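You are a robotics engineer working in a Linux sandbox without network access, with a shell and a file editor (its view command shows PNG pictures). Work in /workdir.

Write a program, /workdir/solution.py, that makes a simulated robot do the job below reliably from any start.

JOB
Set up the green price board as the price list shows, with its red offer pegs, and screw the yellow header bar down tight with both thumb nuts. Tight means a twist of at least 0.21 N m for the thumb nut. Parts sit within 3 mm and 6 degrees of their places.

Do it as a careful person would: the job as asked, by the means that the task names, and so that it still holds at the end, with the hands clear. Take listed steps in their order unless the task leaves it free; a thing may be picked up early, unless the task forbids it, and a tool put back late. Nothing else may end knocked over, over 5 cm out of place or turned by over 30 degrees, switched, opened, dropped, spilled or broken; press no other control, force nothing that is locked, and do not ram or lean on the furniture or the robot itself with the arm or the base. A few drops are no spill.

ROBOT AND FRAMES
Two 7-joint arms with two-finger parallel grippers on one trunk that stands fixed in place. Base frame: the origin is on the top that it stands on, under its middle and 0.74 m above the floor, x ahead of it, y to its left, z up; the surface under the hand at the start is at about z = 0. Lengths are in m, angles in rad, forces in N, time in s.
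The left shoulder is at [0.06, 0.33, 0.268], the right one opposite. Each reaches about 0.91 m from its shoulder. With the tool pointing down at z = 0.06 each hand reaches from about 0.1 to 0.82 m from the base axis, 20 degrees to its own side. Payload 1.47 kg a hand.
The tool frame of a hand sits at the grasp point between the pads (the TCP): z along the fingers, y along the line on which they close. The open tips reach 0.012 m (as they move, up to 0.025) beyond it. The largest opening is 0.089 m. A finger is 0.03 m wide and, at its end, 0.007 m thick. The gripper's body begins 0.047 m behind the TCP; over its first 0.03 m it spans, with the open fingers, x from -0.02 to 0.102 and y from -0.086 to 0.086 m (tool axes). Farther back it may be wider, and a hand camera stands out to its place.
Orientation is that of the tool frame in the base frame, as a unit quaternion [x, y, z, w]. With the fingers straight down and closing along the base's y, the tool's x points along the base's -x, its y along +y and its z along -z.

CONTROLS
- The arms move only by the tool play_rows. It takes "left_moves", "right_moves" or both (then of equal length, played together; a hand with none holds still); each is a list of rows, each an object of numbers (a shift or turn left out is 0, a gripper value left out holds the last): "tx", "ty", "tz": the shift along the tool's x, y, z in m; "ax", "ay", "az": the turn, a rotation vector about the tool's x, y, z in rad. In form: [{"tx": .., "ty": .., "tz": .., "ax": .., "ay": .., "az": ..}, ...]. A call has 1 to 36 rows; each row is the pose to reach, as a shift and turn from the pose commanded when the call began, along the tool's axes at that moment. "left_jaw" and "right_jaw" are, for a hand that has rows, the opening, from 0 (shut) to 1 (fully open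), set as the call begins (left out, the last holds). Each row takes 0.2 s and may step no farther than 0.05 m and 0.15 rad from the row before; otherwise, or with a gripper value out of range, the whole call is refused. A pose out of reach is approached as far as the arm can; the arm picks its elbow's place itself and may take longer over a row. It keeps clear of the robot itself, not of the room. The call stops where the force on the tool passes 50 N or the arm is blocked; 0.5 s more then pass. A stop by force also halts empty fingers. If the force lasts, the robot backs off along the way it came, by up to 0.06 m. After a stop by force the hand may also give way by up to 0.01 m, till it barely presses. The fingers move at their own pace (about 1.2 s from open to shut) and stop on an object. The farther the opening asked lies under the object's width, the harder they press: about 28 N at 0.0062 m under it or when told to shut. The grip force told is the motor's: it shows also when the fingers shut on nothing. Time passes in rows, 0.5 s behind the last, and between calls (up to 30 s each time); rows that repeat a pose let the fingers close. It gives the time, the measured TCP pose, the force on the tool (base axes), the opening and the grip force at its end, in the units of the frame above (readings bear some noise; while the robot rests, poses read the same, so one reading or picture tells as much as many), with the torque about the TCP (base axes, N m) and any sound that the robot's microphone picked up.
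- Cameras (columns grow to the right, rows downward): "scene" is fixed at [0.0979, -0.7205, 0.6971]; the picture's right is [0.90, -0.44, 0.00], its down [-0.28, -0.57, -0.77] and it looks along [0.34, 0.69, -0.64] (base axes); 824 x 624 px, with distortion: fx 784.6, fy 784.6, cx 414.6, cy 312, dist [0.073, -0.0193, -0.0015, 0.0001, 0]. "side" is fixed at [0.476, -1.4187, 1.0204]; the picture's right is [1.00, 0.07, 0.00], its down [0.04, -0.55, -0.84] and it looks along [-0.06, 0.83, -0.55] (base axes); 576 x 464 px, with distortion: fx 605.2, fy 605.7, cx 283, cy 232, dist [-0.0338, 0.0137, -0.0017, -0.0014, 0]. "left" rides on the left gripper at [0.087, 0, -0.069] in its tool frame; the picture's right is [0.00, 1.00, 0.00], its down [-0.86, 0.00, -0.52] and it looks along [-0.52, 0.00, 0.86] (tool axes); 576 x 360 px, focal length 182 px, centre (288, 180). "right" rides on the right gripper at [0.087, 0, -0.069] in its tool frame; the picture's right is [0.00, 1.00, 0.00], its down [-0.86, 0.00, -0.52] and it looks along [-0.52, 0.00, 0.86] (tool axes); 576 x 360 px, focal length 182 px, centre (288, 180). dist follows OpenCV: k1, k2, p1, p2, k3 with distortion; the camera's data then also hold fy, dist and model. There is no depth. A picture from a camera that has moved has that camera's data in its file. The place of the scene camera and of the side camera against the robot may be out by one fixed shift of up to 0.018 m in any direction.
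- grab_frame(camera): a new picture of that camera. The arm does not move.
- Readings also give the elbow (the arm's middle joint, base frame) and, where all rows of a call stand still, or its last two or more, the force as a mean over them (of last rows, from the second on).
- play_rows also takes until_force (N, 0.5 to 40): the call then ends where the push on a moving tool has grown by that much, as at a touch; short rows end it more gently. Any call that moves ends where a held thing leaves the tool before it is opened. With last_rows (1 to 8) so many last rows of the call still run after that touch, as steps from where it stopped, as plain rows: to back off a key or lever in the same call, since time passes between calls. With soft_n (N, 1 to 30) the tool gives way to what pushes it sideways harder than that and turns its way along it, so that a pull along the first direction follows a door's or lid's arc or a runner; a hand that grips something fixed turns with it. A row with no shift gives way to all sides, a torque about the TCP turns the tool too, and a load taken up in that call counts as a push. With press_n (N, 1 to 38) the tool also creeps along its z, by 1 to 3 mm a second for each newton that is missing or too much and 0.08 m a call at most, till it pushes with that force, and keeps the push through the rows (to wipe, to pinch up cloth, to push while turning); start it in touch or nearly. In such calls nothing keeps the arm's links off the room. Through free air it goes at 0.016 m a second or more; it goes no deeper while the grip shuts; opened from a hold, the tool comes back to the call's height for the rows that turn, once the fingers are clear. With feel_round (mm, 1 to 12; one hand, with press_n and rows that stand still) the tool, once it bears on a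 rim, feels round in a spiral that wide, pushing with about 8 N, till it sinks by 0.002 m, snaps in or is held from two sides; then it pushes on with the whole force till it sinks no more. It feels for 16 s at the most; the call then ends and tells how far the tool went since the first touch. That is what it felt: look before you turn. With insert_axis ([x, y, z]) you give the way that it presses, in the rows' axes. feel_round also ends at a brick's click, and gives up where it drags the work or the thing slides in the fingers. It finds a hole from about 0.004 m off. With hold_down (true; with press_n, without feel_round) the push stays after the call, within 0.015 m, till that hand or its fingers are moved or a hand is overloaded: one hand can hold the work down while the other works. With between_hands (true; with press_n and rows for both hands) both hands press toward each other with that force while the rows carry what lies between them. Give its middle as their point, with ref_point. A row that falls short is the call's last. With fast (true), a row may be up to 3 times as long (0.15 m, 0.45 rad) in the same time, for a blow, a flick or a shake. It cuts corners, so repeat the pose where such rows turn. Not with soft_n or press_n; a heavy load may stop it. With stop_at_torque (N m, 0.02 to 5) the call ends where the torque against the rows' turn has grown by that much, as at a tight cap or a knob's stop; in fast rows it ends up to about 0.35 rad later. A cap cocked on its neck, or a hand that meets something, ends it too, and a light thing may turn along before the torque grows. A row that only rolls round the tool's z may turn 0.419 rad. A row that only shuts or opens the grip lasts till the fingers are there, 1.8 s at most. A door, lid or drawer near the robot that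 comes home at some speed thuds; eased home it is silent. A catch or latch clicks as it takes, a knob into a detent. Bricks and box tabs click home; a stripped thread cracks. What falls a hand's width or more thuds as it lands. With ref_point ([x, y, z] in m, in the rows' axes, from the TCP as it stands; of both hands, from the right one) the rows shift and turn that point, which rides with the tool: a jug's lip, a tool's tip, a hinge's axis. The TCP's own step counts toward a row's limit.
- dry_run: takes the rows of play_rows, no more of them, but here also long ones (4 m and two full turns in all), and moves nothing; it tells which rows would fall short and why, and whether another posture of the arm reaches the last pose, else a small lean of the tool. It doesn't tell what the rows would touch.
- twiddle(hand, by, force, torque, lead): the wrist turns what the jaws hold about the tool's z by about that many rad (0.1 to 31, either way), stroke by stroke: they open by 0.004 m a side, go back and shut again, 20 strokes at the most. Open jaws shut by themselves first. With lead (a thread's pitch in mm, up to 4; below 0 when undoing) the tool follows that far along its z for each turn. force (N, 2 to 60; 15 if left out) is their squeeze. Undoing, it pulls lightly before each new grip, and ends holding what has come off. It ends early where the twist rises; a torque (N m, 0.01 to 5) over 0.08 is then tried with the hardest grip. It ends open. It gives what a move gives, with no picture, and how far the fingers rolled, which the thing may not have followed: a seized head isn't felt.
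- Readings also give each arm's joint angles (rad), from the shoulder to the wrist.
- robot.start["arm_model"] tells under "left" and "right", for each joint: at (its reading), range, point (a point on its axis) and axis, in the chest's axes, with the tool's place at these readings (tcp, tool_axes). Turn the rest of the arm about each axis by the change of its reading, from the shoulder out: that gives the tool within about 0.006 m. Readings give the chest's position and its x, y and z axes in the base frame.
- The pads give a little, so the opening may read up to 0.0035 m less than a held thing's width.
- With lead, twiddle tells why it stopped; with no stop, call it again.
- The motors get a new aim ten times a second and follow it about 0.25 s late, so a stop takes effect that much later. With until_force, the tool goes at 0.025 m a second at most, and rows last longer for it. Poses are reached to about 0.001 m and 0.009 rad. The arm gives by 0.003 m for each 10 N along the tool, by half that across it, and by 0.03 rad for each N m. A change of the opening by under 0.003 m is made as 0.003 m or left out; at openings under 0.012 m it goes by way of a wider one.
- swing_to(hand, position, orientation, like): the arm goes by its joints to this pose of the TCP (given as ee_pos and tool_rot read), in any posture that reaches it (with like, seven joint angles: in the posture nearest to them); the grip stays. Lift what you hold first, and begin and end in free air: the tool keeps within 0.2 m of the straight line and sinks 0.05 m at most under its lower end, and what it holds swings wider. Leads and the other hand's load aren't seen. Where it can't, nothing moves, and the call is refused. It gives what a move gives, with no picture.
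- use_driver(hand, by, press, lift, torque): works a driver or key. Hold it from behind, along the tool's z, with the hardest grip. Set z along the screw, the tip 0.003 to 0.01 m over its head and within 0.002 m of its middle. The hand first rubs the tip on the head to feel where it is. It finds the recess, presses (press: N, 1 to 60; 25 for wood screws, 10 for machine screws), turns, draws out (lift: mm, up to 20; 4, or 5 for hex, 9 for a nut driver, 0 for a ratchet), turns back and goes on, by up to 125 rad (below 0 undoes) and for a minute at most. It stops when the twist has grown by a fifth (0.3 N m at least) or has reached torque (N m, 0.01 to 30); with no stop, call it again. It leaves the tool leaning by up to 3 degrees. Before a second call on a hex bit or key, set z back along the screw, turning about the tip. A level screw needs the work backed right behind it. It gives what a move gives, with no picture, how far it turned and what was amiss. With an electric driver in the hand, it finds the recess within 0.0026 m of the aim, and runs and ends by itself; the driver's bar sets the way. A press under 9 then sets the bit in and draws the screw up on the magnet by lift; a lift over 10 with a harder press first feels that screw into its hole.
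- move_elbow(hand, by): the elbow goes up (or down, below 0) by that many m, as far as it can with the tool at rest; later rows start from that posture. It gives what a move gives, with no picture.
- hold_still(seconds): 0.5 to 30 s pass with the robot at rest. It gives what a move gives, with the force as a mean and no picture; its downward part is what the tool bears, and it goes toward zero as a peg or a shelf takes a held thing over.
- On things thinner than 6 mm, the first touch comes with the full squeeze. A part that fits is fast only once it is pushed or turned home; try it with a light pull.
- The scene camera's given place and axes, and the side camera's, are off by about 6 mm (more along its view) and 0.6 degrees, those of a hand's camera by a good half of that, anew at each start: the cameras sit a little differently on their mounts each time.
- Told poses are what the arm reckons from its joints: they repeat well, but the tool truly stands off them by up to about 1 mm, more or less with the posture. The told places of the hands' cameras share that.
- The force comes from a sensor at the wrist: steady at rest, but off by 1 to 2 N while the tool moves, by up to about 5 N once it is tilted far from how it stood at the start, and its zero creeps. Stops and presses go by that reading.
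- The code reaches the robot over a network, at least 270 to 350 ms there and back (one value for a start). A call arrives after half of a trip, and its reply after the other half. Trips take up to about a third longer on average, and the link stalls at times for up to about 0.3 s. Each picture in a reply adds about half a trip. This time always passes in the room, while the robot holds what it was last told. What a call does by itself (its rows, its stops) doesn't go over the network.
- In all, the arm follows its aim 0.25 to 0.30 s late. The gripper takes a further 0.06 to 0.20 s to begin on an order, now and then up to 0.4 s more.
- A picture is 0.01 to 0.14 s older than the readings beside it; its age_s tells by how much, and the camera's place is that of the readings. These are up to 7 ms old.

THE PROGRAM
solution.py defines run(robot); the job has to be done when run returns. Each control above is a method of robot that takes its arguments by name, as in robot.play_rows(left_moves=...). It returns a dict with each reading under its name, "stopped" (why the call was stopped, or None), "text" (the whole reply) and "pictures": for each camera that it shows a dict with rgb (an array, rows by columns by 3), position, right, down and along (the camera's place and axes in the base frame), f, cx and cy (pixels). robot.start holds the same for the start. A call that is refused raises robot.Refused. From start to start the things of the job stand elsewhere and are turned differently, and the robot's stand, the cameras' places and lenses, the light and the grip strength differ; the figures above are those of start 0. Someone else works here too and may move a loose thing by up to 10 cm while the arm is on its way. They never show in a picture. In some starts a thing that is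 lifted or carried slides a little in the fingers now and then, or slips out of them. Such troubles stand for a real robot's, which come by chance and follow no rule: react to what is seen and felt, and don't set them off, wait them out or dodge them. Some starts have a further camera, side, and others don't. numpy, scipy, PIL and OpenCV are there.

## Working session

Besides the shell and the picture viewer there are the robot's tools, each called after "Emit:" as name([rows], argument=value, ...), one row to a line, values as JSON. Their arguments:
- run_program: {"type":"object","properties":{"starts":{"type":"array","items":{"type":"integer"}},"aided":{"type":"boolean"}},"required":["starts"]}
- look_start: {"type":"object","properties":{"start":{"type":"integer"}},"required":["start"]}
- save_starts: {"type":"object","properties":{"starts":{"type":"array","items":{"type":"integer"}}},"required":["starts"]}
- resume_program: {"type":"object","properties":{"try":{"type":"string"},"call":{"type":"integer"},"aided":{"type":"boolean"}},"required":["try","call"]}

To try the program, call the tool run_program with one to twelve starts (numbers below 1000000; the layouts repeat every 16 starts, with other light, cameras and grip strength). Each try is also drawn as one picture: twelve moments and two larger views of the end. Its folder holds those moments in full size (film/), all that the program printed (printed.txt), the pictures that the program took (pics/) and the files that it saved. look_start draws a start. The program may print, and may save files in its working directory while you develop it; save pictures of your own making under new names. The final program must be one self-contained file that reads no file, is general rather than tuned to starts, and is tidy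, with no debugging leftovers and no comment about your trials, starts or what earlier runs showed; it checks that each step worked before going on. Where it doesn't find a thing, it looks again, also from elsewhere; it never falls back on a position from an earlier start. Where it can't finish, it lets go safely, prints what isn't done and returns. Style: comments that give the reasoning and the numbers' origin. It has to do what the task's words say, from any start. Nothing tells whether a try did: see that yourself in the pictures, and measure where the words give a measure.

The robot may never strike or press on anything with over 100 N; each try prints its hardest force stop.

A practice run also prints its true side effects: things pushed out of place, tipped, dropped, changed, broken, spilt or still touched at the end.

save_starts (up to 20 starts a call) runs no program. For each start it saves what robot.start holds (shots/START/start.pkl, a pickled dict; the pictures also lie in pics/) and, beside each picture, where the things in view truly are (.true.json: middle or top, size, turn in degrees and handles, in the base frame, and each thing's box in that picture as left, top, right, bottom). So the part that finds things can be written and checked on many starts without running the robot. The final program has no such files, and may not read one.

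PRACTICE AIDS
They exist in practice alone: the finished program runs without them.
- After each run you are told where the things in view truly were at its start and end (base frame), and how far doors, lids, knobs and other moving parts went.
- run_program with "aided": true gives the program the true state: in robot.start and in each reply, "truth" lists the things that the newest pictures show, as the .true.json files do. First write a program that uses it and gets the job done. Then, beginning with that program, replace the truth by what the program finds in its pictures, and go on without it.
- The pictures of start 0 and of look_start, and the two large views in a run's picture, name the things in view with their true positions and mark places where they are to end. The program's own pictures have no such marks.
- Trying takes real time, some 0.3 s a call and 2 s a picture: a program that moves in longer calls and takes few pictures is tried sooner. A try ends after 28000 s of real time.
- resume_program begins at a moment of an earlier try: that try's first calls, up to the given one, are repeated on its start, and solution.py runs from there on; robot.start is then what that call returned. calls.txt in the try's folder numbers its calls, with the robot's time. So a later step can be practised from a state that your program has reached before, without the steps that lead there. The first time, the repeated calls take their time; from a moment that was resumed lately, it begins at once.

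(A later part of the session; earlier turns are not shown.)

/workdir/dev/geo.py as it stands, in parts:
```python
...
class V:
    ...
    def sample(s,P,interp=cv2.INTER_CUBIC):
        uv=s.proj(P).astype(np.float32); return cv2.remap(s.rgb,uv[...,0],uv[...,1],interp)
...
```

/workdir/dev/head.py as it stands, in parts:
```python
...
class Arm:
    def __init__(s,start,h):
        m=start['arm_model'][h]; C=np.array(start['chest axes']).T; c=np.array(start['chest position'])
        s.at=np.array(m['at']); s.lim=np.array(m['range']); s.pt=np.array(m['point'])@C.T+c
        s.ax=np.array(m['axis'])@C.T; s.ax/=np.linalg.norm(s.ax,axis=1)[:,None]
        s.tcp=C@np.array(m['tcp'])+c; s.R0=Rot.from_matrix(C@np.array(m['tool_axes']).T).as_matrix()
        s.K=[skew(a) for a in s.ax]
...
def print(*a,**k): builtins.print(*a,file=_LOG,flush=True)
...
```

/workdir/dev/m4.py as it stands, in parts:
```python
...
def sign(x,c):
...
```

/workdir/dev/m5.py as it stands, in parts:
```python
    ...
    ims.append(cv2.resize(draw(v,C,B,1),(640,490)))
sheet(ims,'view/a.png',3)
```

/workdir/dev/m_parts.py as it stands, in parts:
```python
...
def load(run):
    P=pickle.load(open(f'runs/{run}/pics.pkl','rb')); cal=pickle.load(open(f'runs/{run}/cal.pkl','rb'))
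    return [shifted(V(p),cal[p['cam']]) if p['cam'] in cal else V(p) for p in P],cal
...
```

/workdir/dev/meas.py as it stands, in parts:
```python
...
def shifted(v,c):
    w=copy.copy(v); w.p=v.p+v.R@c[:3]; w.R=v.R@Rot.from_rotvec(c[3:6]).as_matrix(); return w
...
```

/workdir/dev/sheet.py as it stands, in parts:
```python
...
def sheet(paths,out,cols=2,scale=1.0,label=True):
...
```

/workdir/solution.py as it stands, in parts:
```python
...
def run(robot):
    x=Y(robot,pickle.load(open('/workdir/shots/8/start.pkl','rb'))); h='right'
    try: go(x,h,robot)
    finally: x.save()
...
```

```bash
cd /workdir; cat dev/m5.py; ls runs/008_start8/pics | head -4; cat runs/008_start8/pics/$(ls runs/008_start8/pics | grep json | head -1); df -h . | tail -1; cat > /tmp/t.py <<'E'
import sys; sys.path.insert(0,'dev')
from m_parts import *
P=pickle.load(open('runs/008_start8/pics.pkl','rb'))
cal=pickle.load(open('runs/006_start8/cal.pkl','rb'))
ims=[]
for p in P[:4]:
    v=shifted(V(p),cal['left']); t=np.array(p['read']['right_ee_pos'])
    a,z=np.meshgrid(np.arange(-120,120,0.5),np.arange(150,-40,-0.5))
    G=np.stack([t[0]+a/1000,t[1]+0*a,t[2]+z/1000],-1); im=cv2.cvtColor(v.sample(G),cv2.COLOR_RGB2BGR); im=(255*(im/255.)**0.6).astype(np.uint8)
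    for k in range(-120,121,20): cv2.line(im,((k+120)*2,0),((k+120)*2,380),(0,200,255) if k else (0,0,255),1); cv2.putText(im,str(k),((k+120)*2-10,375),0,0.3,(0,0,255))
    for k in range(-40,151,20): cv2.line(im,(0,(150-k)*2),(480,(150-k)*2),(0,200,255) if k else (0,0,255),1); cv2.putText(im,str(k),(0,(150-k)*2),0,0.35,(0,0,255))
    ims.append(im); print(v.p-t)
sheet(ims,'view/a.png',2,1.5)
S=pickle.load(open('shots/8/start.pkl','rb'))
for h in('left','right'):
    for k,x in S['arm_model'][h].items(): print(h,k,np.round(x,3).tolist())
E
python /tmp/t.py
```

```text
from meas import *
from kin import Arm
def caps(A,q,w):
    p,R,P,X=A.fk(q); S,P3,E,W,Fl=P[0],P[2],P[3],P[4],P[6]; u=(P3-S)/np.linalg.norm(P3-S); a2,a4,a6=X[1],X[3],X[5]
    f=X[4]*np.sign(X[4]@(W-E)); z=R[:,2]; K=Fl-0.097*z
    T=lambda x,y,zz:p+R@[x,y,zz]
    C=[(S*[1,1,0],S,.05),(S-.0*a2,S+.075*a2,.05),(S+.075*a2,S+.075*a2+.09*u,.045),(S+.075*a2+.09*u,S+.17*u,.045),(S+.17*u,E,.047),(E,E-.065*a4,.045),(E-.065*a4,W-.27*f-.06*a4,.042),(W-.27*f-.06*a4,W-.21*f,.042),(W-.21*f,W-.13*f,.04),(W-.13*f,W+.06*a6,.032),(W+.05*a6,W-.02*a6,.04),(W-.02*a6,K,.04),(K-.0*z,Fl,.04)]
    y=w/2+.026; zf=.0591+.055*np.sqrt(1-((y-.035)/.055)**2)-.15
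    B=[]
    def box(x0,x1,y0,y1,z0,z1):
        c=np.array([[x,y,zz] for x in(x0,x1) for y in(y0,y1) for zz in(z0,z1)])
        return [(T(*c[i]),T(*c[j])) for i in range(8) for j in range(i) if bin(i^j).count('1')==1]
    for s in(-1,1):
        B+=box(-.015,.015,s*w/2,s*(w/2+.007),zf+.02,zf+.061)+box(-.012,.012,s*(y-.008),s*(y+.008),zf-.008,zf+.008)
    B+=box(-.037,.037,-.052,.052,-.15,-.09)+box(-.02,.02,-.04,.04,-.09,-.047)+box(.072,.102,-.013,.013,-.095,-.06)
    return C,B
def draw(v,C,B,scale):
    im=overlay(v,B,scale); M=np.zeros(im.shape[:2],np.uint8)
    for a,b,r in C:
        for t in np.linspace(0,1,12):
            c=a+(b-a)*t; d=(c-v.p)@v.R[:,2]
            if d>0.1: cv2.circle(M,tuple(((v.proj(c)+.5)*scale).astype(int)),int(r/d*v.f*scale),255,-1)
    im[cv2.morphologyEx(M,cv2.MORPH_GRADIENT,np.ones((2,2),np.uint8))>0]=(0,255,0)
    return im
trunk=[(np.array([0,0,0.]),np.array([0,0,.05]),.045),(np.array([-.09,0,.105]),np.array([.05,0,.105]),.028),(np.array([-.02,0,.11]),np.array([-.25,0,.7]),.02)]
ims=[]
for s,c in((0,'side'),(3,'scene'),(3,'side'),(11,'scene'),(7,'side'),(2,'scene')):
    d=pickle.load(open(f'shots/{s}/start.pkl','rb')); v=V(d['pictures'][c]); C=list(trunk);B=[]
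    for h in('left','right'):
        a,b=caps(Arm(d,h),np.array(d[h+'_joint angles']),0.089); C+=a;B+=b
    ims.append(cv2.resize(draw(v,C,B,1),(640,490)))
sheet(ims,'view/a.png',3)
000_left.json
000_left.png
000_right.json
000_right.png
{"position": [0.3164, 0.2263, 0.3769], "right": [-0.0028, 1.0, 0.0022], "down": [0.8556, 0.0012, 0.5176], "along": [0.5176, 0.0033, -0.8556], "f": 181.9, "cx": 288.0, "cy": 180.0, "age_s": 0.036}/dev/vda        252G  1.8G   80G   3% /
[ 0.0012497   0.29403191 -0.05836016]
[ 0.0011503   0.29433163 -0.05816018]
[ 0.0020503   0.29413163 -0.05816018]
[ 0.0020503   0.29423163 -0.05806018]
left at [0.642, -0.428, -0.285, 2.209, -0.122, 1.347, -2.731]
left range [[-3.054, 3.054], [-2.025, 2.059], [-3.054, 3.054], [-0.052, 3.159], [-3.054, 3.054], [-1.658, 3.107], [-3.054, 3.054]]
left point [[0.06, 0.33, 0.0], [0.06, 0.33, 0.0], [-0.037, 0.403, 0.267], [0.008, 0.387, 0.288], [0.334, 0.256, 0.286], [0.334, 0.256, 0.286], [0.404, 0.226, 0.189]]
left axis [[0.0, 0.0, -1.0], [0.598, 0.801, 0.0], [0.332, -0.248, -0.91], [0.369, 0.922, -0.117], [-0.895, 0.386, 0.222], [0.397, 0.918, 0.002], [-0.001, -0.002, 1.0]]Traceback (most recent call last):
  File "/tmp/t.py", line 16, in <module>
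    for k,x in S['arm_model'][h].items(): print(h,k,np.round(x,3).tolist())
                                                    ~~~~~~~~^^^^^
    return _wrapfunc(a, 'round', decimals=decimals, out=out)
    return _wrapit(obj, method, *args, **kwds)
    result = getattr(arr, method)(*args, **kwds)
numpy._core._exceptions._UFuncOutputCastingError: Cannot cast ufunc 'multiply' output from dtype('float64') to dtype('bool') with casting rule 'same_kind'
```

View /workdir/view/a.png

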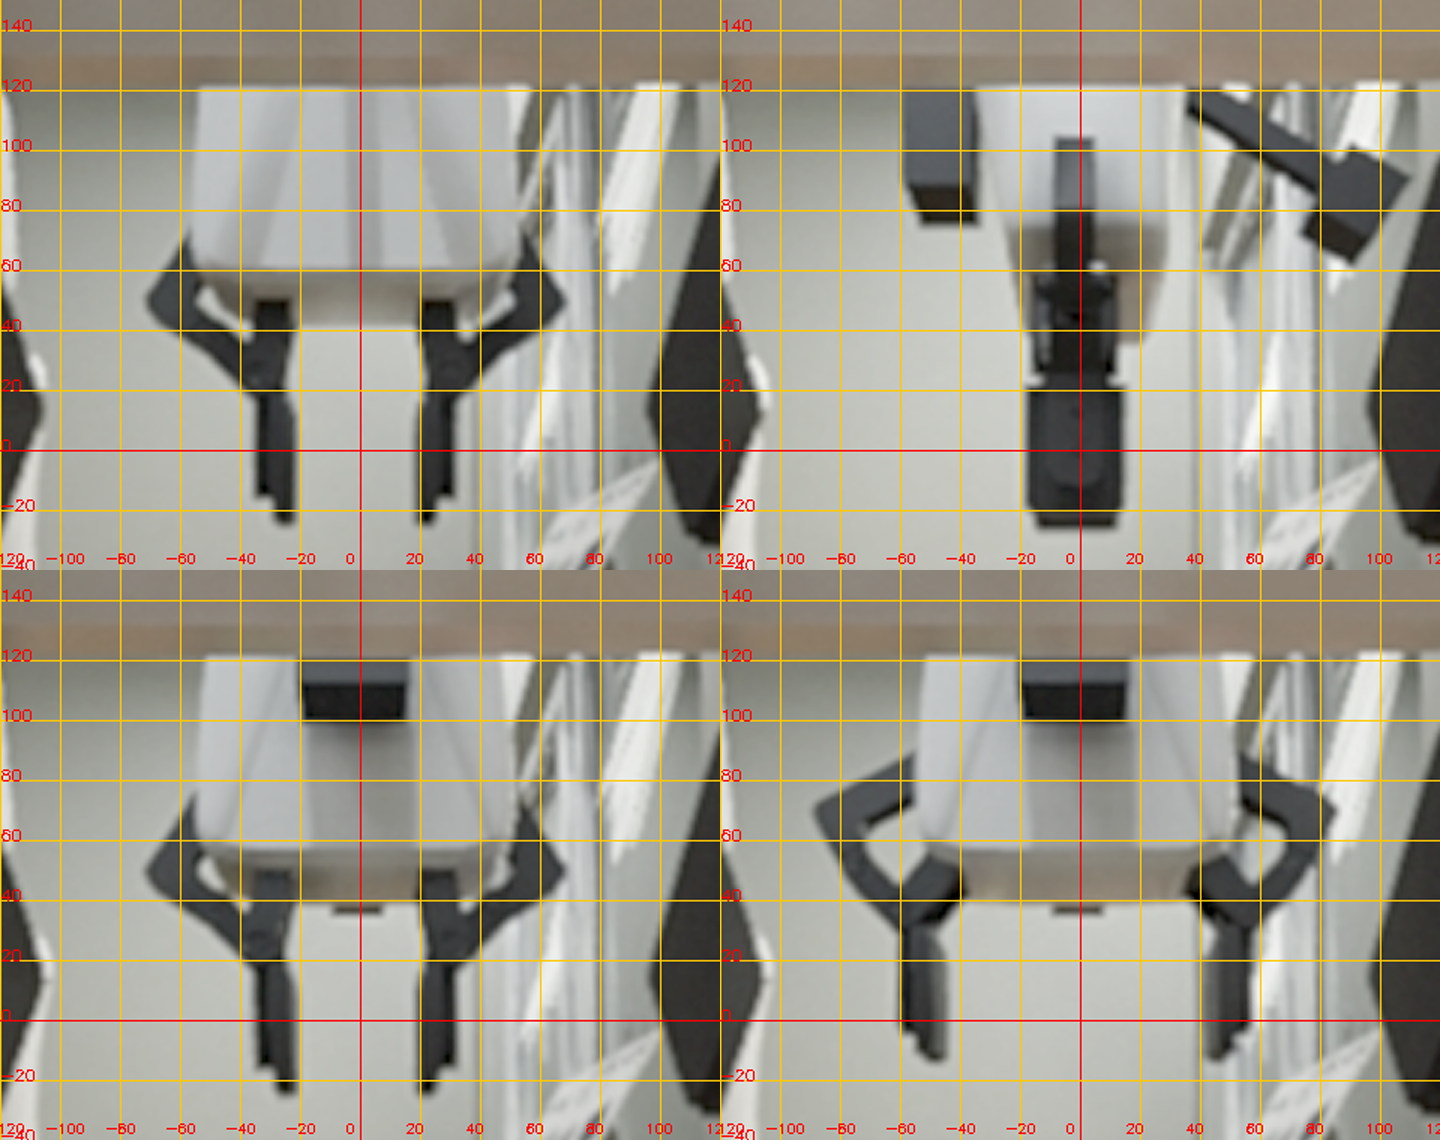

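```bash
cd /workdir; cat > /tmp/t.py <<'E'
import pickle,numpy as np,json,glob
np.set_printoptions(suppress=True,linewidth=200)
for s in range(16):
    S=pickle.load(open(f'shots/{s}/start.pkl','rb'))
    print(s,S['left_ee_pos'],S['left_tool_rot'],S['right_ee_pos'],S['right_tool_rot'],S['left_joint angles'][2],S['right_joint angles'][2],S['chest position'],S['arm_model']['left']['point'][0],S['arm_model']['right']['point'][0],S['left']['f'],S['left']['rgb'].shape)
print(S['arm_model']['right']); print(S.keys())
print(open(glob.glob('shots/3/pics/*scene.true.json')[0]).read()[:600])
E
python /tmp/t.py
```

```text
Traceback (most recent call last):
  File "/tmp/t.py", line 5, in <module>
    print(s,S['left_ee_pos'],S['left_tool_rot'],S['right_ee_pos'],S['right_tool_rot'],S['left_joint angles'][2],S['right_joint angles'][2],S['chest position'],S['arm_model']['left']['point'][0],S['arm_model']['right']['point'][0],S['left']['f'],S['left']['rgb'].shape)
                                                                                                                                                                                                                                      ~^^^^^^^^
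KeyError: 'left'
```

```bash
cd /workdir; sed -i "s/S\['left'\]/S['pictures']['left']/g" /tmp/t.py; python /tmp/t.py; ls shots/3/pics
```

```text
0 [0.382, 0.261, 0.314] [-0.001, 1.0, 0.0, 0.0] [0.4473, -0.1195, 0.2704] [0.001, 1.0, 0.001, 0.0] -0.297 -0.129 [0.0001, 0.0, 0.2681] [0.06, 0.33, 0.0] [0.06, -0.33, 0.0] 181.9 (360, 576, 3)
1 [0.4184, 0.4468, 0.3372] [-0.001, 1.0, -0.001, 0.0] [0.3897, 0.0349, 0.3215] [-0.001, 1.0, -0.001, 0.0] 0.634 0.079 [0.0, 0.0001, 0.268] [0.06, 0.33, 0.0] [0.06, -0.33, 0.0] 181.9 (360, 576, 3)
2 [0.4068, 0.2203, 0.2881] [0.0, 1.0, 0.0, 0.0] [0.4422, -0.1356, 0.2867] [-0.001, 1.0, -0.001, 0.0] -0.293 -0.443 [-0.0001, -0.0, 0.2679] [0.06, 0.33, 0.0] [0.06, -0.33, 0.0] 181.9 (360, 576, 3)
3 [0.4017, 0.2299, 0.2744] [-0.001, 1.0, 0.001, 0.001] [0.3853, -0.0711, 0.304] [-0.001, 1.0, 0.0, 0.001] -0.864 -0.038 [-0.0, -0.0, 0.2681] [0.06, 0.33, 0.0] [0.06, -0.33, 0.0] 181.9 (360, 576, 3)
4 [0.3926, 0.2445, 0.3302] [0.0, 1.0, 0.0, 0.0] [0.4454, -0.1281, 0.2884] [0.001, 1.0, 0.001, 0.001] -0.283 -0.314 [0.0001, -0.0001, 0.2679] [0.06, 0.33, 0.0] [0.06, -0.33, 0.0] 181.9 (360, 576, 3)
5 [0.4012, 0.2306, 0.2816] [0.0, 1.0, 0.0, 0.001] [0.3874, -0.0577, 0.3242] [0.0, 1.0, 0.0, 0.0] -0.803 0.068 [0.0001, 0.0001, 0.2679] [0.06, 0.33, 0.0] [0.06, -0.33, 0.0] 181.9 (360, 576, 3)
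6 [0.4002, 0.2324, 0.3031] [0.0, 1.0, 0.0, -0.001] [0.3712, -0.1248, 0.3204] [-0.001, 1.0, 0.0, 0.0] -0.291 -0.422 [-0.0, 0.0002, 0.2679] [0.06, 0.33, 0.0] [0.06, -0.33, 0.0] 181.9 (360, 576, 3)
7 [0.3709, 0.1247, 0.3246] [0.0, 1.0, 0.0, 0.0] [0.3582, -0.1588, 0.3286] [0.0, 1.0, 0.0, 0.0] -0.393 -0.403 [-0.0001, 0.0001, 0.2679] [0.06, 0.33, 0.0] [0.06, -0.33, 0.0] 181.9 (360, 576, 3)
8 [0.404, 0.2269, 0.3077] [-0.002, 1.0, 0.001, 0.0] [0.4386, -0.1471, 0.2402] [-0.001, 1.0, 0.0, 0.0] -0.284 -0.925 [0.0001, -0.0, 0.2681] [0.06, 0.33, 0.0] [0.06, -0.33, 0.0] 181.9 (360, 576, 3)
9 [0.3902, 0.5074, 0.349] [0.0, 1.0, 0.001, -0.001] [0.4614, 0.031, 0.3036] [0.0, 1.0, -0.001, -0.001] 0.513 0.115 [0.0, 0.0002, 0.2679] [0.06, 0.33, 0.0] [0.06, -0.33, 0.0] 181.9 (360, 576, 3)
10 [0.3672, 0.1364, 0.3395] [0.0, 1.0, 0.001, 0.0] [0.4686, -0.2762, 0.2545] [-0.001, 1.0, -0.001, 0.0] -0.4 -1.025 [-0.0, 0.0001, 0.268] [0.06, 0.33, 0.0] [0.06, -0.33, 0.0] 181.9 (360, 576, 3)
11 [0.4246, 0.4573, 0.3272] [0.0, 1.0, 0.0, -0.001] [0.4549, 0.0863, 0.2811] [0.0, 1.0, 0.001, 0.0] 0.517 0.082 [0.0, 0.0, 0.2679] [0.06, 0.33, 0.0] [0.06, -0.33, 0.0] 181.9 (360, 576, 3)
12 [0.4108, 0.213, 0.2974] [-0.001, 1.0, 0.0, 0.0] [0.4535, -0.0945, 0.2644] [-0.001, 1.0, 0.001, 0.001] -0.86 0.098 [-0.0, -0.0001, 0.2679] [0.06, 0.33, 0.0] [0.06, -0.33, 0.0] 181.9 (360, 576, 3)
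13 [0.386, 0.4811, 0.3312] [-0.002, 1.0, 0.0, 0.001] [0.4618, 0.028, 0.2876] [0.0, 1.0, 0.0, 0.0] 0.503 0.155 [0.0, -0.0, 0.268] [0.06, 0.33, 0.0] [0.06, -0.33, 0.0] 181.9 (360, 576, 3)
14 [0.4311, 0.2628, 0.2441] [-0.002, 1.0, 0.0, 0.0] [0.364, -0.1441, 0.3426] [-0.001, 1.0, 0.0, 0.0] -0.969 -0.382 [-0.0001, 0.0001, 0.268] [0.06, 0.33, 0.0] [0.06, -0.33, 0.0] 181.9 (360, 576, 3)
15 [0.418, 0.1995, 0.2668] [-0.001, 1.0, 0.0, 0.0] [0.3828, -0.086, 0.3295] [0.001, 1.0, 0.0, 0.0] -0.913 -0.131 [-0.0, -0.0001, 0.2682] [0.06, 0.33, 0.0] [0.06, -0.33, 0.0] 181.9 (360, 576, 3)
{'at': [0.79762, -0.25604, -0.1302, 2.01481, -0.03351, 1.38021, -2.46231], 'range': [[-3.05433, 3.05433], [-2.02458, 2.05949], [-3.05433, 3.05433], [-0.05236, 3.15905], [-3.05433, 3.05433], [-1.65806, 3.10669], [-3.05433, 3.05433]], 'point': [[0.06, -0.33, 0.0], [0.06, -0.33, 0.0], [0.0082, -0.3831, 0.2835], [0.0482, -0.3518, 0.2967], [0.3232, -0.1337, 0.3081], [0.3232, -0.1337, 0.3081], [0.3825, -0.086, 0.2111]], 'axis': [[0.0, 0.0, 1.0], [-0.7157, 0.6984, 0.0], [-0.1769, -0.1812, 0.9674], [-0.6219, 0.7824, 0.0329], [0.7649, 0.6159, -0.1887], [-0.6272, 0.7789, 0.0], [0.0006, 0.0005, -1.0]], 'slides': [False, False, False, False, False, False, False], 'tcp': [0.3826, -0.086, 0.0613], 'tool_axes': [[-1.0, 0.0014, -0.0006], [0.0014, 1.0, 0.0005], [0.0006, 0.0005, -1.0]]}
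dict_keys(['stopped', 'text', 'clock', 'left_ee_pos', 'left_tool_rot', 'left_force', 'left_ft_torque', 'left_opening', 'left_finger_force', 'left_joint angles', 'left_elbow', 'right_ee_pos', 'right_tool_rot', 'right_force', 'right_ft_torque', 'right_opening', 'right_finger_force', 'right_joint angles', 'right_elbow', 'chest position', 'chest axes', 'pictures', 'arm_model'])
{"time_s": 0.0, "things": [{"name": "price board", "centre": [0.256, 0.015, 0.023], "size": [0.2, 0.218, 0.045], "yaw": -78.0, "tilt": 0, "foot_top_z": [0.0, 0.045], "box": [331, 281, 473, 377]}, {"name": "pine name block", "centre": [0.338, -0.153, 0.016], "size": [0.056, 0.03, 0.032], "yaw": -74.0, "tilt": 0, "foot_top_z": [0.0, 0.032], "box": [419, 386, 443, 429]}, {"name": "number one block", "centre": [0.403, 0.258, 0.016], "size": [0.026, 0.03, 0.032], "yaw": -56.0, "tilt": 0, "foot_top_z": [0.0, 0.032], "box": [504, 239, 526, 264]}, {"name": "number two block", "centre": [0.123, 0.233, 
000_left.json
000_left.png
000_left.true.json
000_right.json
000_right.png
000_right.true.json
000_scene.json
000_scene.png
000_scene.true.json
000_side.json
000_side.png
000_side.true.json
```

```bash
mkdir -p /workdir/src; cd /workdir; cat > src/10_geometry.py <<'E'
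import itertools
from collections import namedtuple

import cv2
import numpy as np
from scipy import ndimage
from scipy.spatial.transform import Rotation

MM = 0.001
inv = np.linalg.inv


class Trouble(Exception):
    """A step did not work out."""


# --------------------------------------------------------------------------------------
# Poses are 4 x 4 matrices. A thing's own frame has its origin in the middle of its foot,
# x along the way its print reads, y toward the top of the print, and z up.
# --------------------------------------------------------------------------------------

def frame(position=(0, 0, 0), turn=(0, 0, 0)):
    pose = np.eye(4)
    pose[:3, :3] = Rotation.from_rotvec(turn).as_matrix()
    pose[:3, 3] = position
    return pose


def flat(x, y, z=0.0, yaw=0.0):
    return frame((x, y, z), (0, 0, yaw))


def tool_pose(x, y, z, yaw, tilt=0.0):
    """Fingers down, the camera looking along yaw; tilt below 0 lifts its gaze."""
    return flat(x, y, z, yaw) @ np.diag([-1.0, 1, -1, 1]) @ frame(turn=(0, tilt, 0))


def lifted(pose, height):
    return frame((0, 0, height)) @ pose


def place(pose, points):
    return np.asarray(points) @ pose[:3, :3].T + pose[:3, 3]


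def turn_of(pose):
    return Rotation.from_matrix(pose[..., :3, :3]).as_rotvec()


def yaw_of(pose):
    return np.arctan2(-pose[0, 1], pose[1, 1])


def wrap(angle):
    return (angle + np.pi) % (2 * np.pi) - np.pi


def length(vectors):
    return np.linalg.norm(vectors, axis=-1)


def unit(vectors):
    return vectors / np.maximum(length(vectors), 1e-12)[..., None]


def gap(a, b):
    """Distance and angle between two poses."""
    step = inv(a) @ b
    return length(step[:3, 3]), length(turn_of(step))


def line(a, b, step=0.02):
    """Poses on the straight way from a to b, without a."""
    move = inv(a) @ b
    distance, angle = gap(a, b)
    count = int(max(distance / step, angle / 0.14)) + 1
    return np.array([a @ frame(move[:3, 3] * t, turn_of(move) * t)
                     for t in np.arange(1, count + 1) / count])


def grid(*axes):
    return np.stack(np.meshgrid(*axes, indexing="ij"), -1)


def box_corners(xs, ys, zs):
    return grid(xs, ys, zs).reshape(-1, 3)
E
cat > src/50_arm.py <<'E'


# --------------------------------------------------------------------------------------
# The arms
# --------------------------------------------------------------------------------------

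class Arm:
    """One arm: its kinematics, the room that it takes up, and its moves."""

    def __init__(self, robot, side):
        self.robot, self.side, self.reading = robot, side, robot.start
        model = robot.start["arm_model"][side]
        chest = frame(robot.start["chest position"])
        chest[:3, :3] = np.array(robot.start["chest axes"]).T
        self.zero, self.limits = np.array(model["at"]), np.array(model["range"])
        self.points = place(chest, model["point"])
        self.axes = unit(np.array(model["axis"]) @ chest[:3, :3].T)
        self.tool = frame(model["tcp"])
        self.tool[:3, :3] = Rotation.from_matrix(np.array(model["tool_axes"]).T).as_matrix()
        self.tool = chest @ self.tool
        self.base = self.points[0, :2]
        self.sign = np.sign(self.base[1])
        self.aim = self.measured()

    def read(self, name):
        return self.reading[f"{self.side}_{name}"]

    def measured(self):
        return frame(self.read("ee_pos"), Rotation.from_quat(self.read("tool_rot")).as_rotvec())

    def joints(self):
        return np.array(self.read("joint angles"))

    def forward(self, angles):
        """Tool poses, joint points and joint axes for rows of joint angles."""
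        moved = np.tile(np.eye(4), (len(angles), 1, 1))
        points, axes = [], []
        for point, axis, angle in zip(self.points, self.axes, (angles - self.zero).T):
            points.append(moved[:, :3, :3] @ point + moved[:, :3, 3])
            axes.append(moved[:, :3, :3] @ axis)
            joint = np.tile(np.eye(4), (len(angles), 1, 1))
            joint[:, :3, :3] = Rotation.from_rotvec(angle[:, None] * axis).as_matrix()
            joint[:, :3, 3] = point - joint[:, :3, :3] @ point
            moved = moved @ joint
        return moved @ self.tool, np.stack(points, 1), np.stack(axes, 1)

    def bearing(self, poses):
        offset = poses[..., :2, 3] - self.base
        return np.arctan2(offset[..., 1], offset[..., 0])

    def inverse(self, poses):
        """Joint angles with the elbow right above the arm's line, and their room to the limits."""
        angles = np.tile([0.0, 0.1, 0.0, 2.1, 0.0, 1.0, 0.0], (len(poses), 1))
        angles[:, 0] = self.axes[0, 2] * wrap(self.bearing(poses)
                                              - self.bearing(self.forward(angles[:1])[0]))
        tools, _, axes = self.forward(angles)
        roll = np.arctan2(-poses[:, 0, 1], poses[:, 1, 1]) - np.arctan2(-tools[:, 0, 1], tools[:, 1, 1])
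        angles[:, 6] = np.sign(axes[:, 6, 2]) * roll
        free = [0, 1, 3, 4, 5, 6]
        for _ in range(25):
            tools, points, axes = self.forward(angles)
            turn = turn_of(poses[:, :3, :3] @ tools[:, :3, :3].transpose(0, 2, 1))
            error = np.hstack([poses[:, :3, 3] - tools[:, :3, 3], 0.3 * turn])
            if length(error).max() < 0.5 * MM:
                break
            rates = np.concatenate([np.cross(axes, tools[:, None, :3, 3] - points), 0.3 * axes], 2)[:, free]
            step = np.linalg.solve(rates @ rates.transpose(0, 2, 1) + 1e-4 * np.eye(6),
                                   rates @ error[..., None])[..., 0]
            angles[:, free] += step / np.maximum(1, np.abs(step).max(1, keepdims=True) / 0.4)
        angles[:, 6] = wrap(angles[:, 6])
        spare = np.minimum(angles - self.limits[:, 0], self.limits[:, 1] - angles)
        # Near the end of its last joint the arm swings its elbow aside, so that one keeps more.
        spare[:, 6] -= 0.15
        return angles, np.where(length(error) < MM, spare.min(1), -1.0)

    def balls(self, angles):
        """Balls (centres, radii) round the upper arm, forearm, wrist and gripper body.

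        The motor housings stand out to one side of the shoulder and the elbow; both sides
        are covered, since the two arms are not built as mirror images.
        """
        tools, points, axes = self.forward(angles)
        shoulder, elbow, wrist, flange = points[:, 0], points[:, 3], points[:, 4], points[:, 6]
        down = tools[:, :3, 2]
        centres = [shoulder + side * 0.07 * axes[:, 1] for side in (-1, 1)]
        centres += [shoulder + t * (elbow - shoulder) for t in (0.35, 0.65)]
        centres += [elbow + side * 0.06 * axes[:, 3] for side in (-1, 1)]
        centres += [elbow + t * (wrist - elbow) for t in (0.25, 0.5, 0.75)]
        centres += [wrist + side * 0.04 * axes[:, 5] for side in (-1, 1)]
        centres += [flange + reach * down for reach in (-0.097, -0.05, 0.0, 0.04)]
        radii = [0.055] * 2 + [0.07] * 2 + [0.055] * 2 + [0.075, 0.06, 0.05] + [0.048] * 2 + [0.05] * 4
        return np.stack(centres, 1), np.array(radii)

    def sweep(self, start, roll, goal):
        """Poses from start to goal, round the arm's own column, turning the way the wrist can.

        roll is the last joint's angle at the start.
        """
        ends = []
        for pose in (start, goal):
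            yaw = yaw_of(pose)
            ends.append([length(pose[:2, 3] - self.base), self.bearing(pose), pose[2, 3], yaw,
                         *turn_of(inv(tool_pose(0, 0, 0, yaw)) @ pose)])
        first, change = np.array(ends[0]), np.diff(ends, axis=0)[0]
        angles, _ = self.inverse(goal[None])
        rough = change[1] + np.sign(self.forward(angles)[2][0, 6, 2]) * (angles[0, 6] - roll)
        change[3] = rough + wrap(change[3] - rough)
        way = length([change[0], change[1] * max(ends[0][0], ends[1][0]), change[2]])
        count = int(max(way / 0.035, (abs(change[3]) + length(change[4:])) / 0.14)) + 1
        poses = []
        for t in np.arange(1, count + 1) / count:
            radius, bearing, z, yaw, *lean = first + t * change
            x, y = self.base + radius * np.array([np.cos(bearing), np.sin(bearing)])
            poses.append(tool_pose(x, y, z, yaw) @ frame(turn=lean))
        return np.array(poses)

    def rows(self, poses):
        steps = inv(self.aim) @ poses
        return [dict(zip(("tx", "ty", "tz", "ax", "ay", "az"), map(float, row)))
                for row in np.hstack([steps[:, :3, 3], turn_of(steps)])]

    def play(self, rows, goal, opening=None, **options):
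        """Play rows that end at goal, and keep track of the pose that is then commanded."""
        if opening is not None:
            options[f"{self.side}_jaw"] = min(1.0, opening / FULL_OPENING)
        self.reading = self.robot.play_rows(**{f"{self.side}_moves": rows}, **options)
        distance, angle = gap(goal, self.measured())
        # Poses are reached to about 1 mm and 0.009 rad; farther off, the aim itself has changed.
        if distance > 1.5 * MM or self.reading["stopped"] or "press_n" in options:
            goal = goal.copy()
            goal[:3, 3] = self.measured()[:3, 3]
        self.aim = self.measured() if angle > 0.012 else goal
        return distance < 4 * MM and angle < 0.04

    def follow(self, poses, **options):
        """Go through the poses; False where the tool was stopped or fell short."""
        # Twenty rows turn less than half a turn, so their rotation vectors do not wrap.
        for part in np.array_split(poses, -(-len(poses) // 20)):
            if not self.play(self.rows(part), part[-1], **options) or self.reading["stopped"]:
                return False
        return True

    def move(self, goal, step=0.02, **options):
        return self.follow(line(self.aim, goal, step), **options)

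    def stay(self, rows=1, **options):
        return self.follow(np.array([self.aim] * rows), **options)

    def set_opening(self, opening):
        self.stay(opening=opening)
        return self.read("opening")

    def can_follow(self, poses):
        """Ask the robot itself, which knows its own body, whether it reaches all the poses."""
        picked = poses[np.linspace(0, len(poses) - 1, min(len(poses), 20)).round().astype(int)]
        try:
            reply = self.robot.dry_run(**{f"{self.side}_moves": self.rows(picked)})
        except self.robot.Refused:
            return False
        return "fall short" not in reply["text"]

    def raise_elbow(self):
        """The collision model has the elbow right above the arm's line, its highest place."""
        if abs(self.joints()[2]) > 0.2:
            self.reading = self.robot.move_elbow(hand=self.side, by=0.3)
E
cat > /tmp/body.py <<'E'
import pickle
def run(robot):
    log=open('log.txt','w'); pics=[]
    arms=[Arm(robot,s) for s in('left','right')]
    def st(a,tag): print(tag,a.side,np.round(a.measured()[:3,3]-a.aim[:3,3],4),a.joints(),np.round(a.inverse(a.aim[None])[0][0],2),a.reading['clock'],[l for l in a.reading['text'].split('\n') if not l.startswith(('left_','right_','chest','clock','left joints','right joints'))],file=log,flush=True)
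    def go(a,goal,tag):
        path=a.sweep(a.aim,a.joints()[6],goal); q,sp=a.inverse(path)
        if sp.min()<0 and tag!='first': print('skip',tag,sp.min(),file=log); return False
        ok=a.follow(path); st(a,tag+str(ok)); 
        if abs(a.joints()[2])>0.2: a.raise_elbow(); st(a,'elbow')
        return ok
    def pic(a,tag):
        r=robot.grab_frame(camera=a.side); p=dict(r['pictures'][a.side]); p.update(cam=a.side,tag=tag,tool=a.measured(),opening=a.read('opening'),truth=r.get('truth')); pics.append(p)
    def park(a): go(a,tool_pose(0.06+0.17,a.sign*(0.33+0.17),0.35,a.sign*(np.pi/4-np.pi/2)),'park')
    B=[t for t in robot.start['truth'] if t['name']=='price board'][0]['centre']
    for a in arms:
        st(a,'start'); p=a.aim[:3,3]; s=np.sign(a.forward(a.joints()[None])[2][0,6,2])
        a.move(tool_pose(p[0]-0.03,p[1],0.35,yaw_of(a.aim)-s*np.sign(a.joints()[6])*0.7)); st(a,'first'); a.raise_elbow(); st(a,'elbow'); park(a)
    for a in arms:
        s=a.sign
        V=[('high',0.36,s*0.28,0.31,-s*1.57,0),('high',0.36,s*0.0,0.31,-s*1.57,0),('high',0.36,s*0.25,0.31,s*1.57,0),('sign',0.30,B[1]+s*0.06,0.2,0.15*s,-0.5)]
        V+=[('board',B[0]+0.03*np.cos(y),B[1]+0.03*np.sin(y),z,y,0) for y,z in((s*0.5,0.12),(s*1.7,0.16),(s*2.9,0.11),(-s*2.3,0.16))]
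        V+=[('side',0.30,s*0.15,0.17,-s*2.0,0),('side',0.34,s*0.2,0.18,s*1.57,0),('side',0.34,s*0.33,0.22,s*1.57,0),('side',0.2,s*0.05,0.2,s*2.8,0)]
        for tag,*v in V:
            if go(a,tool_pose(*v),tag): pic(a,tag)
        go(a,tool_pose(0.3,s*0.2,0.35,-s*1.57),'up'); park(a)
    pickle.dump(pics,open('pics.pkl','wb'))
E
(cat src/10_geometry.py; echo FULL_OPENING=0.089; cat src/50_arm.py /tmp/body.py) > solution.py; python - <<'E'
import pickle,time
from solution import *
class R: start=pickle.load(open('shots/3/start.pkl','rb'))
for s in('left','right'):
    a=Arm(R,s); P=np.array([tool_pose(x,y,z,yaw,t) for x,y,z,yaw,t in[(.3,0,.03,1,0),(.3,.1,.3,-2,-.5),(.5,-.2,.03,3,0),(.2,.3,.03,3,0),(.17,.3,.03,3,-.35),(.17,-.3,.03,3,-.35)]])
    t=time.time(); q,sp=a.inverse(P); print(np.round(q,2),np.round(sp,2),time.time()-t)
E
```

```text
[[ 0.94  0.19  0.    2.48  0.    0.47 -1.2 ]
 [ 0.43 -0.56  0.    2.42  0.52  1.32  1.43]
 [ 0.88  1.02  0.    1.07 -0.    1.06  0.74]
 [ 0.21 -1.14  0.    3.41  0.    0.87  0.07]
 [ 0.22 -0.57  0.    3.18  0.04  0.88  0.05]
 [ 1.29  0.94  0.    1.21  0.35  1.16  0.98]] [ 0.68  0.74  1.04 -0.25 -0.02  1.12] 0.009994745254516602
[[ 0.94  0.19  0.    2.48 -0.    0.47  3.08]
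 [ 1.08  0.55  0.    1.07 -0.03  2.03 -0.07]
 [ 0.29  0.31  0.    2.29  0.    0.54  0.43]
 [ 1.35  0.83  0.    1.4   0.    0.91  1.49]
 [ 1.29  0.86  0.    1.37  0.42  1.    1.19]
 [ 0.12 -0.6   0.    3.19  0.11  0.89  0.18]] [-0.18  1.08  0.87  1.23  1.2  -0.03] 0.0067598819732666016
```

Emit:
run_program(starts=[0,1,3,10], aided=true)

```text
start 0: the program ran to its end; ended at 150 s after 77 calls; force stops 0; side effects: none; picture: runs/017_start0/film.png
truly, at the start (base frame, m): price board middle [0.387, 0.027, 0.023], turned 83.0 degrees; pine name block middle [0.316, -0.145, 0.016], turned -86.0 degrees; number one block middle [0.382, 0.246, 0.016], turned -82.0 degrees; number two block middle [0.274, 0.319, 0.016], turned -67.0 degrees; number zero block middle [0.489, 0.173, 0.016], turned -80.0 degrees; offer peg middle [0.666, -0.252, 0.012], turned -72.0 degrees; softener name block middle [0.405, -0.197, 0.016], turned -96.0 degrees; number one block middle [0.232, 0.096, 0.016], turned -74.0 degrees; number seven block middle [0.173, 0.043, 0.016], turned -89.0 degrees; number five block middle [0.48, 0.272, 0.016], turned -77.0 degrees; drink mix name block middle [0.177, -0.025, 0.016], turned -119.0 degrees; number three block middle [0.327, 0.339, 0.016], turned -61.0 degrees; number four block middle [0.382, 0.196, 0.016], turned -62.0 degrees; number nine block middle [0.177, 0.23, 0.016], turned -103.0 degrees; offer peg middle [0.352, -0.216, 0.012], turned -132.0 degrees; header bar middle [0.473, -0.203, 0.006], turned -97.0 degrees
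truly, at the end (base frame, m): price board middle [0.387, 0.027, 0.023], turned 83.0 degrees; pine name block middle [0.316, -0.145, 0.016], turned -86.0 degrees; number one block middle [0.382, 0.246, 0.016], turned -82.0 degrees; number two block middle [0.274, 0.319, 0.016], turned -67.0 degrees; number zero block middle [0.489, 0.173, 0.016], turned -80.0 degrees; offer peg middle [0.666, -0.252, 0.012], turned -72.0 degrees; softener name block middle [0.405, -0.197, 0.016], turned -96.0 degrees; number one block middle [0.232, 0.096, 0.016], turned -74.0 degrees; number seven block middle [0.173, 0.043, 0.016], turned -89.0 degrees; number five block middle [0.48, 0.272, 0.016], turned -77.0 degrees; drink mix name block middle [0.177, -0.025, 0.016], turned -119.0 degrees; number three block middle [0.327, 0.339, 0.016], turned -61.0 degrees; number four block middle [0.382, 0.196, 0.016], turned -62.0 degrees; number nine block middle [0.177, 0.23, 0.016], turned -103.0 degrees; offer peg middle [0.352, -0.216, 0.012], turned -132.0 degrees; header bar middle [0.473, -0.203, 0.006], turned -97.0 degrees

start 1: the program ran to its end; ended at 148 s after 81 calls; force stops 0; side effects: none; picture: runs/017_start1/film.png
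truly, at the start (base frame, m): price board middle [0.348, 0.188, 0.023], turned -90.0 degrees; pine name block middle [0.333, -0.008, 0.016], turned -98.0 degrees; number one block middle [0.386, 0.399, 0.016], turned -74.0 degrees; number two block middle [0.19, 0.441, 0.016], turned -57.0 degrees; number zero block middle [0.476, 0.347, 0.016], turned -95.0 degrees; offer peg middle [0.272, -0.064, 0.012], turned 0.0 degrees; softener name block middle [0.467, 0.009, 0.016], turned -68.0 degrees; number one block middle [0.353, 0.329, 0.016], turned -68.0 degrees; number seven block middle [0.152, 0.216, 0.016], turned -74.0 degrees; number five block middle [0.48, 0.444, 0.016], turned -65.0 degrees; drink mix name block middle [0.187, 0.077, 0.016], turned -64.0 degrees; number three block middle [0.344, 0.483, 0.016], turned -88.0 degrees; number four block middle [0.416, 0.331, 0.016], turned -89.0 degrees; number nine block middle [0.175, 0.386, 0.016], turned -79.0 degrees; offer peg middle [0.165, 0.167, 0.012], turned 113.0 degrees; header bar middle [0.529, -0.145, 0.006], turned -20.0 degrees
truly, at the end (base frame, m): price board middle [0.348, 0.188, 0.023], turned -90.0 degrees; pine name block middle [0.333, -0.008, 0.016], turned -98.0 degrees; number one block middle [0.386, 0.399, 0.016], turned -74.0 degrees; number two block middle [0.19, 0.441, 0.016], turned -57.0 degrees; number zero block middle [0.476, 0.347, 0.016], turned -95.0 degrees; offer peg middle [0.272, -0.064, 0.012], turned 0.0 degrees; softener name block middle [0.467, 0.009, 0.016], turned -68.0 degrees; number one block middle [0.353, 0.329, 0.016], turned -68.0 degrees; number seven block middle [0.152, 0.216, 0.016], turned -74.0 degrees; number five block middle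 [0.48, 0.444, 0.016], turned -65.0 degrees; drink mix name block middle [0.187, 0.077, 0.016], turned -64.0 degrees; number three block middle [0.344, 0.483, 0.016], turned -88.0 degrees; number four block middle [0.416, 0.331, 0.016], turned -89.0 degrees; number nine block middle [0.175, 0.386, 0.016], turned -79.0 degrees; offer peg middle [0.165, 0.167, 0.012], turned 113.0 degrees; header bar middle [0.529, -0.145, 0.006], turned -20.0 degrees

start 3: the program ran to its end; ended at 157 s after 84 calls; force stops 0; side effects: none; picture: runs/017_start3/film.png
truly, at the start (base frame, m): price board middle [0.256, 0.015, 0.023], turned -78.0 degrees; pine name block middle [0.338, -0.153, 0.016], turned -74.0 degrees; number one block middle [0.403, 0.258, 0.016], turned -56.0 degrees; number two block middle [0.123, 0.233, 0.016], turned -47.0 degrees; number zero block middle [0.456, 0.116, 0.016], turned -100.0 degrees; offer peg middle [0.239, -0.258, 0.012], turned -106.0 degrees; softener name block middle [0.427, -0.129, 0.016], turned -95.0 degrees; number one block middle [0.334, 0.167, 0.016], turned -81.0 degrees; number seven block middle [0.215, 0.165, 0.016], turned -87.0 degrees; number five block middle [0.483, 0.164, 0.016], turned -87.0 degrees; drink mix name block middle [0.199, -0.164, 0.016], turned -108.0 degrees; number three block middle [0.46, 0.217, 0.016], turned -79.0 degrees; number four block middle [0.424, 0.164, 0.016], turned -109.0 degrees; number nine block middle [0.249, 0.277, 0.016], turned -112.0 degrees; offer peg middle [0.412, -0.199, 0.012], turned 13.0 degrees; header bar middle [0.484, -0.199, 0.006], turned -90.0 degrees
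truly, at the end (base frame, m): price board middle [0.256, 0.015, 0.023], turned -78.0 degrees; pine name block middle [0.338, -0.153, 0.016], turned -74.0 degrees; number one block middle [0.403, 0.258, 0.016], turned -56.0 degrees; number two block middle [0.123, 0.233, 0.016], turned -47.0 degrees; number zero block middle [0.456, 0.116, 0.016], turned -100.0 degrees; offer peg middle [0.239, -0.258, 0.012], turned -106.0 degrees; softener name block middle [0.427, -0.129, 0.016], turned -95.0 degrees; number one block middle [0.334, 0.167, 0.016], turned -81.0 degrees; number seven block middle [0.215, 0.165, 0.016], turned -87.0 degrees; number five block middle [0.483, 0.164, 0.016], turned -87.0 degrees; drink mix name block middle [0.199, -0.164, 0.016], turned -108.0 degrees; number three block middle [0.46, 0.217, 0.016], turned -79.0 degrees; number four block middle [0.424, 0.164, 0.016], turned -109.0 degrees; number nine block middle [0.249, 0.277, 0.016], turned -112.0 degrees; offer peg middle [0.412, -0.199, 0.012], turned 13.0 degrees; header bar middle [0.484, -0.199, 0.006], turned -90.0 degrees

start 10: the program ran to its end; ended at 155 s after 79 calls; force stops 0; side effects: none; picture: runs/017_start10/film.png
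truly, at the start (base frame, m): price board middle [0.346, -0.056, 0.023], turned -93.0 degrees; pine name block middle [0.339, -0.222, 0.016], turned -77.0 degrees; number one block middle [0.399, 0.161, 0.016], turned -92.0 degrees; number two block middle [0.19, 0.118, 0.016], turned -116.0 degrees; number zero block middle [0.465, 0.08, 0.016], turned -77.0 degrees; offer peg middle [0.612, -0.304, 0.012], turned 4.0 degrees; softener name block middle [0.403, -0.255, 0.016], turned -112.0 degrees; number one block middle [0.334, 0.087, 0.016], turned -100.0 degrees; number seven block middle [0.149, -0.034, 0.016], turned -109.0 degrees; number five block middle [0.472, 0.138, 0.016], turned -80.0 degrees; drink mix name block middle [0.252, -0.265, 0.016], turned -83.0 degrees; number three block middle [0.343, 0.232, 0.016], turned -94.0 degrees; number four block middle [0.397, 0.099, 0.016], turned -106.0 degrees; number nine block middle [0.251, 0.182, 0.016], turned -79.0 degrees; offer peg middle [0.337, -0.288, 0.012], turned 169.0 degrees; header bar middle [0.241, -0.401, 0.006], turned -163.0 degrees
truly, at the end (base frame, m): price board middle [0.346, -0.056, 0.023], turned -93.0 degrees; pine name block middle [0.339, -0.222, 0.016], turned -77.0 degrees; number one block middle [0.399, 0.161, 0.016], turned -92.0 degrees; number two block middle [0.19, 0.118, 0.016], turned -116.0 degrees; number zero block middle [0.465, 0.08, 0.016], turned -77.0 degrees; offer peg middle [0.612, -0.304, 0.012], turned 4.0 degrees; softener name block middle [0.403, -0.255, 0.016], turned -112.0 degrees; number one block middle [0.334, 0.087, 0.016], turned -100.0 degrees; number seven block middle [0.149, -0.034, 0.016], turned -109.0 degrees; number five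 block middle [0.472, 0.138, 0.016], turned -80.0 degrees; drink mix name block middle [0.252, -0.265, 0.016], turned -83.0 degrees; number three block middle [0.343, 0.232, 0.016], turned -94.0 degrees; number four block middle [0.397, 0.099, 0.016], turned -106.0 degrees; number nine block middle [0.251, 0.182, 0.016], turned -79.0 degrees; offer peg middle [0.337, -0.288, 0.012], turned 169.0 degrees; header bar middle [0.241, -0.401, 0.006], turned -163.0 degrees
```

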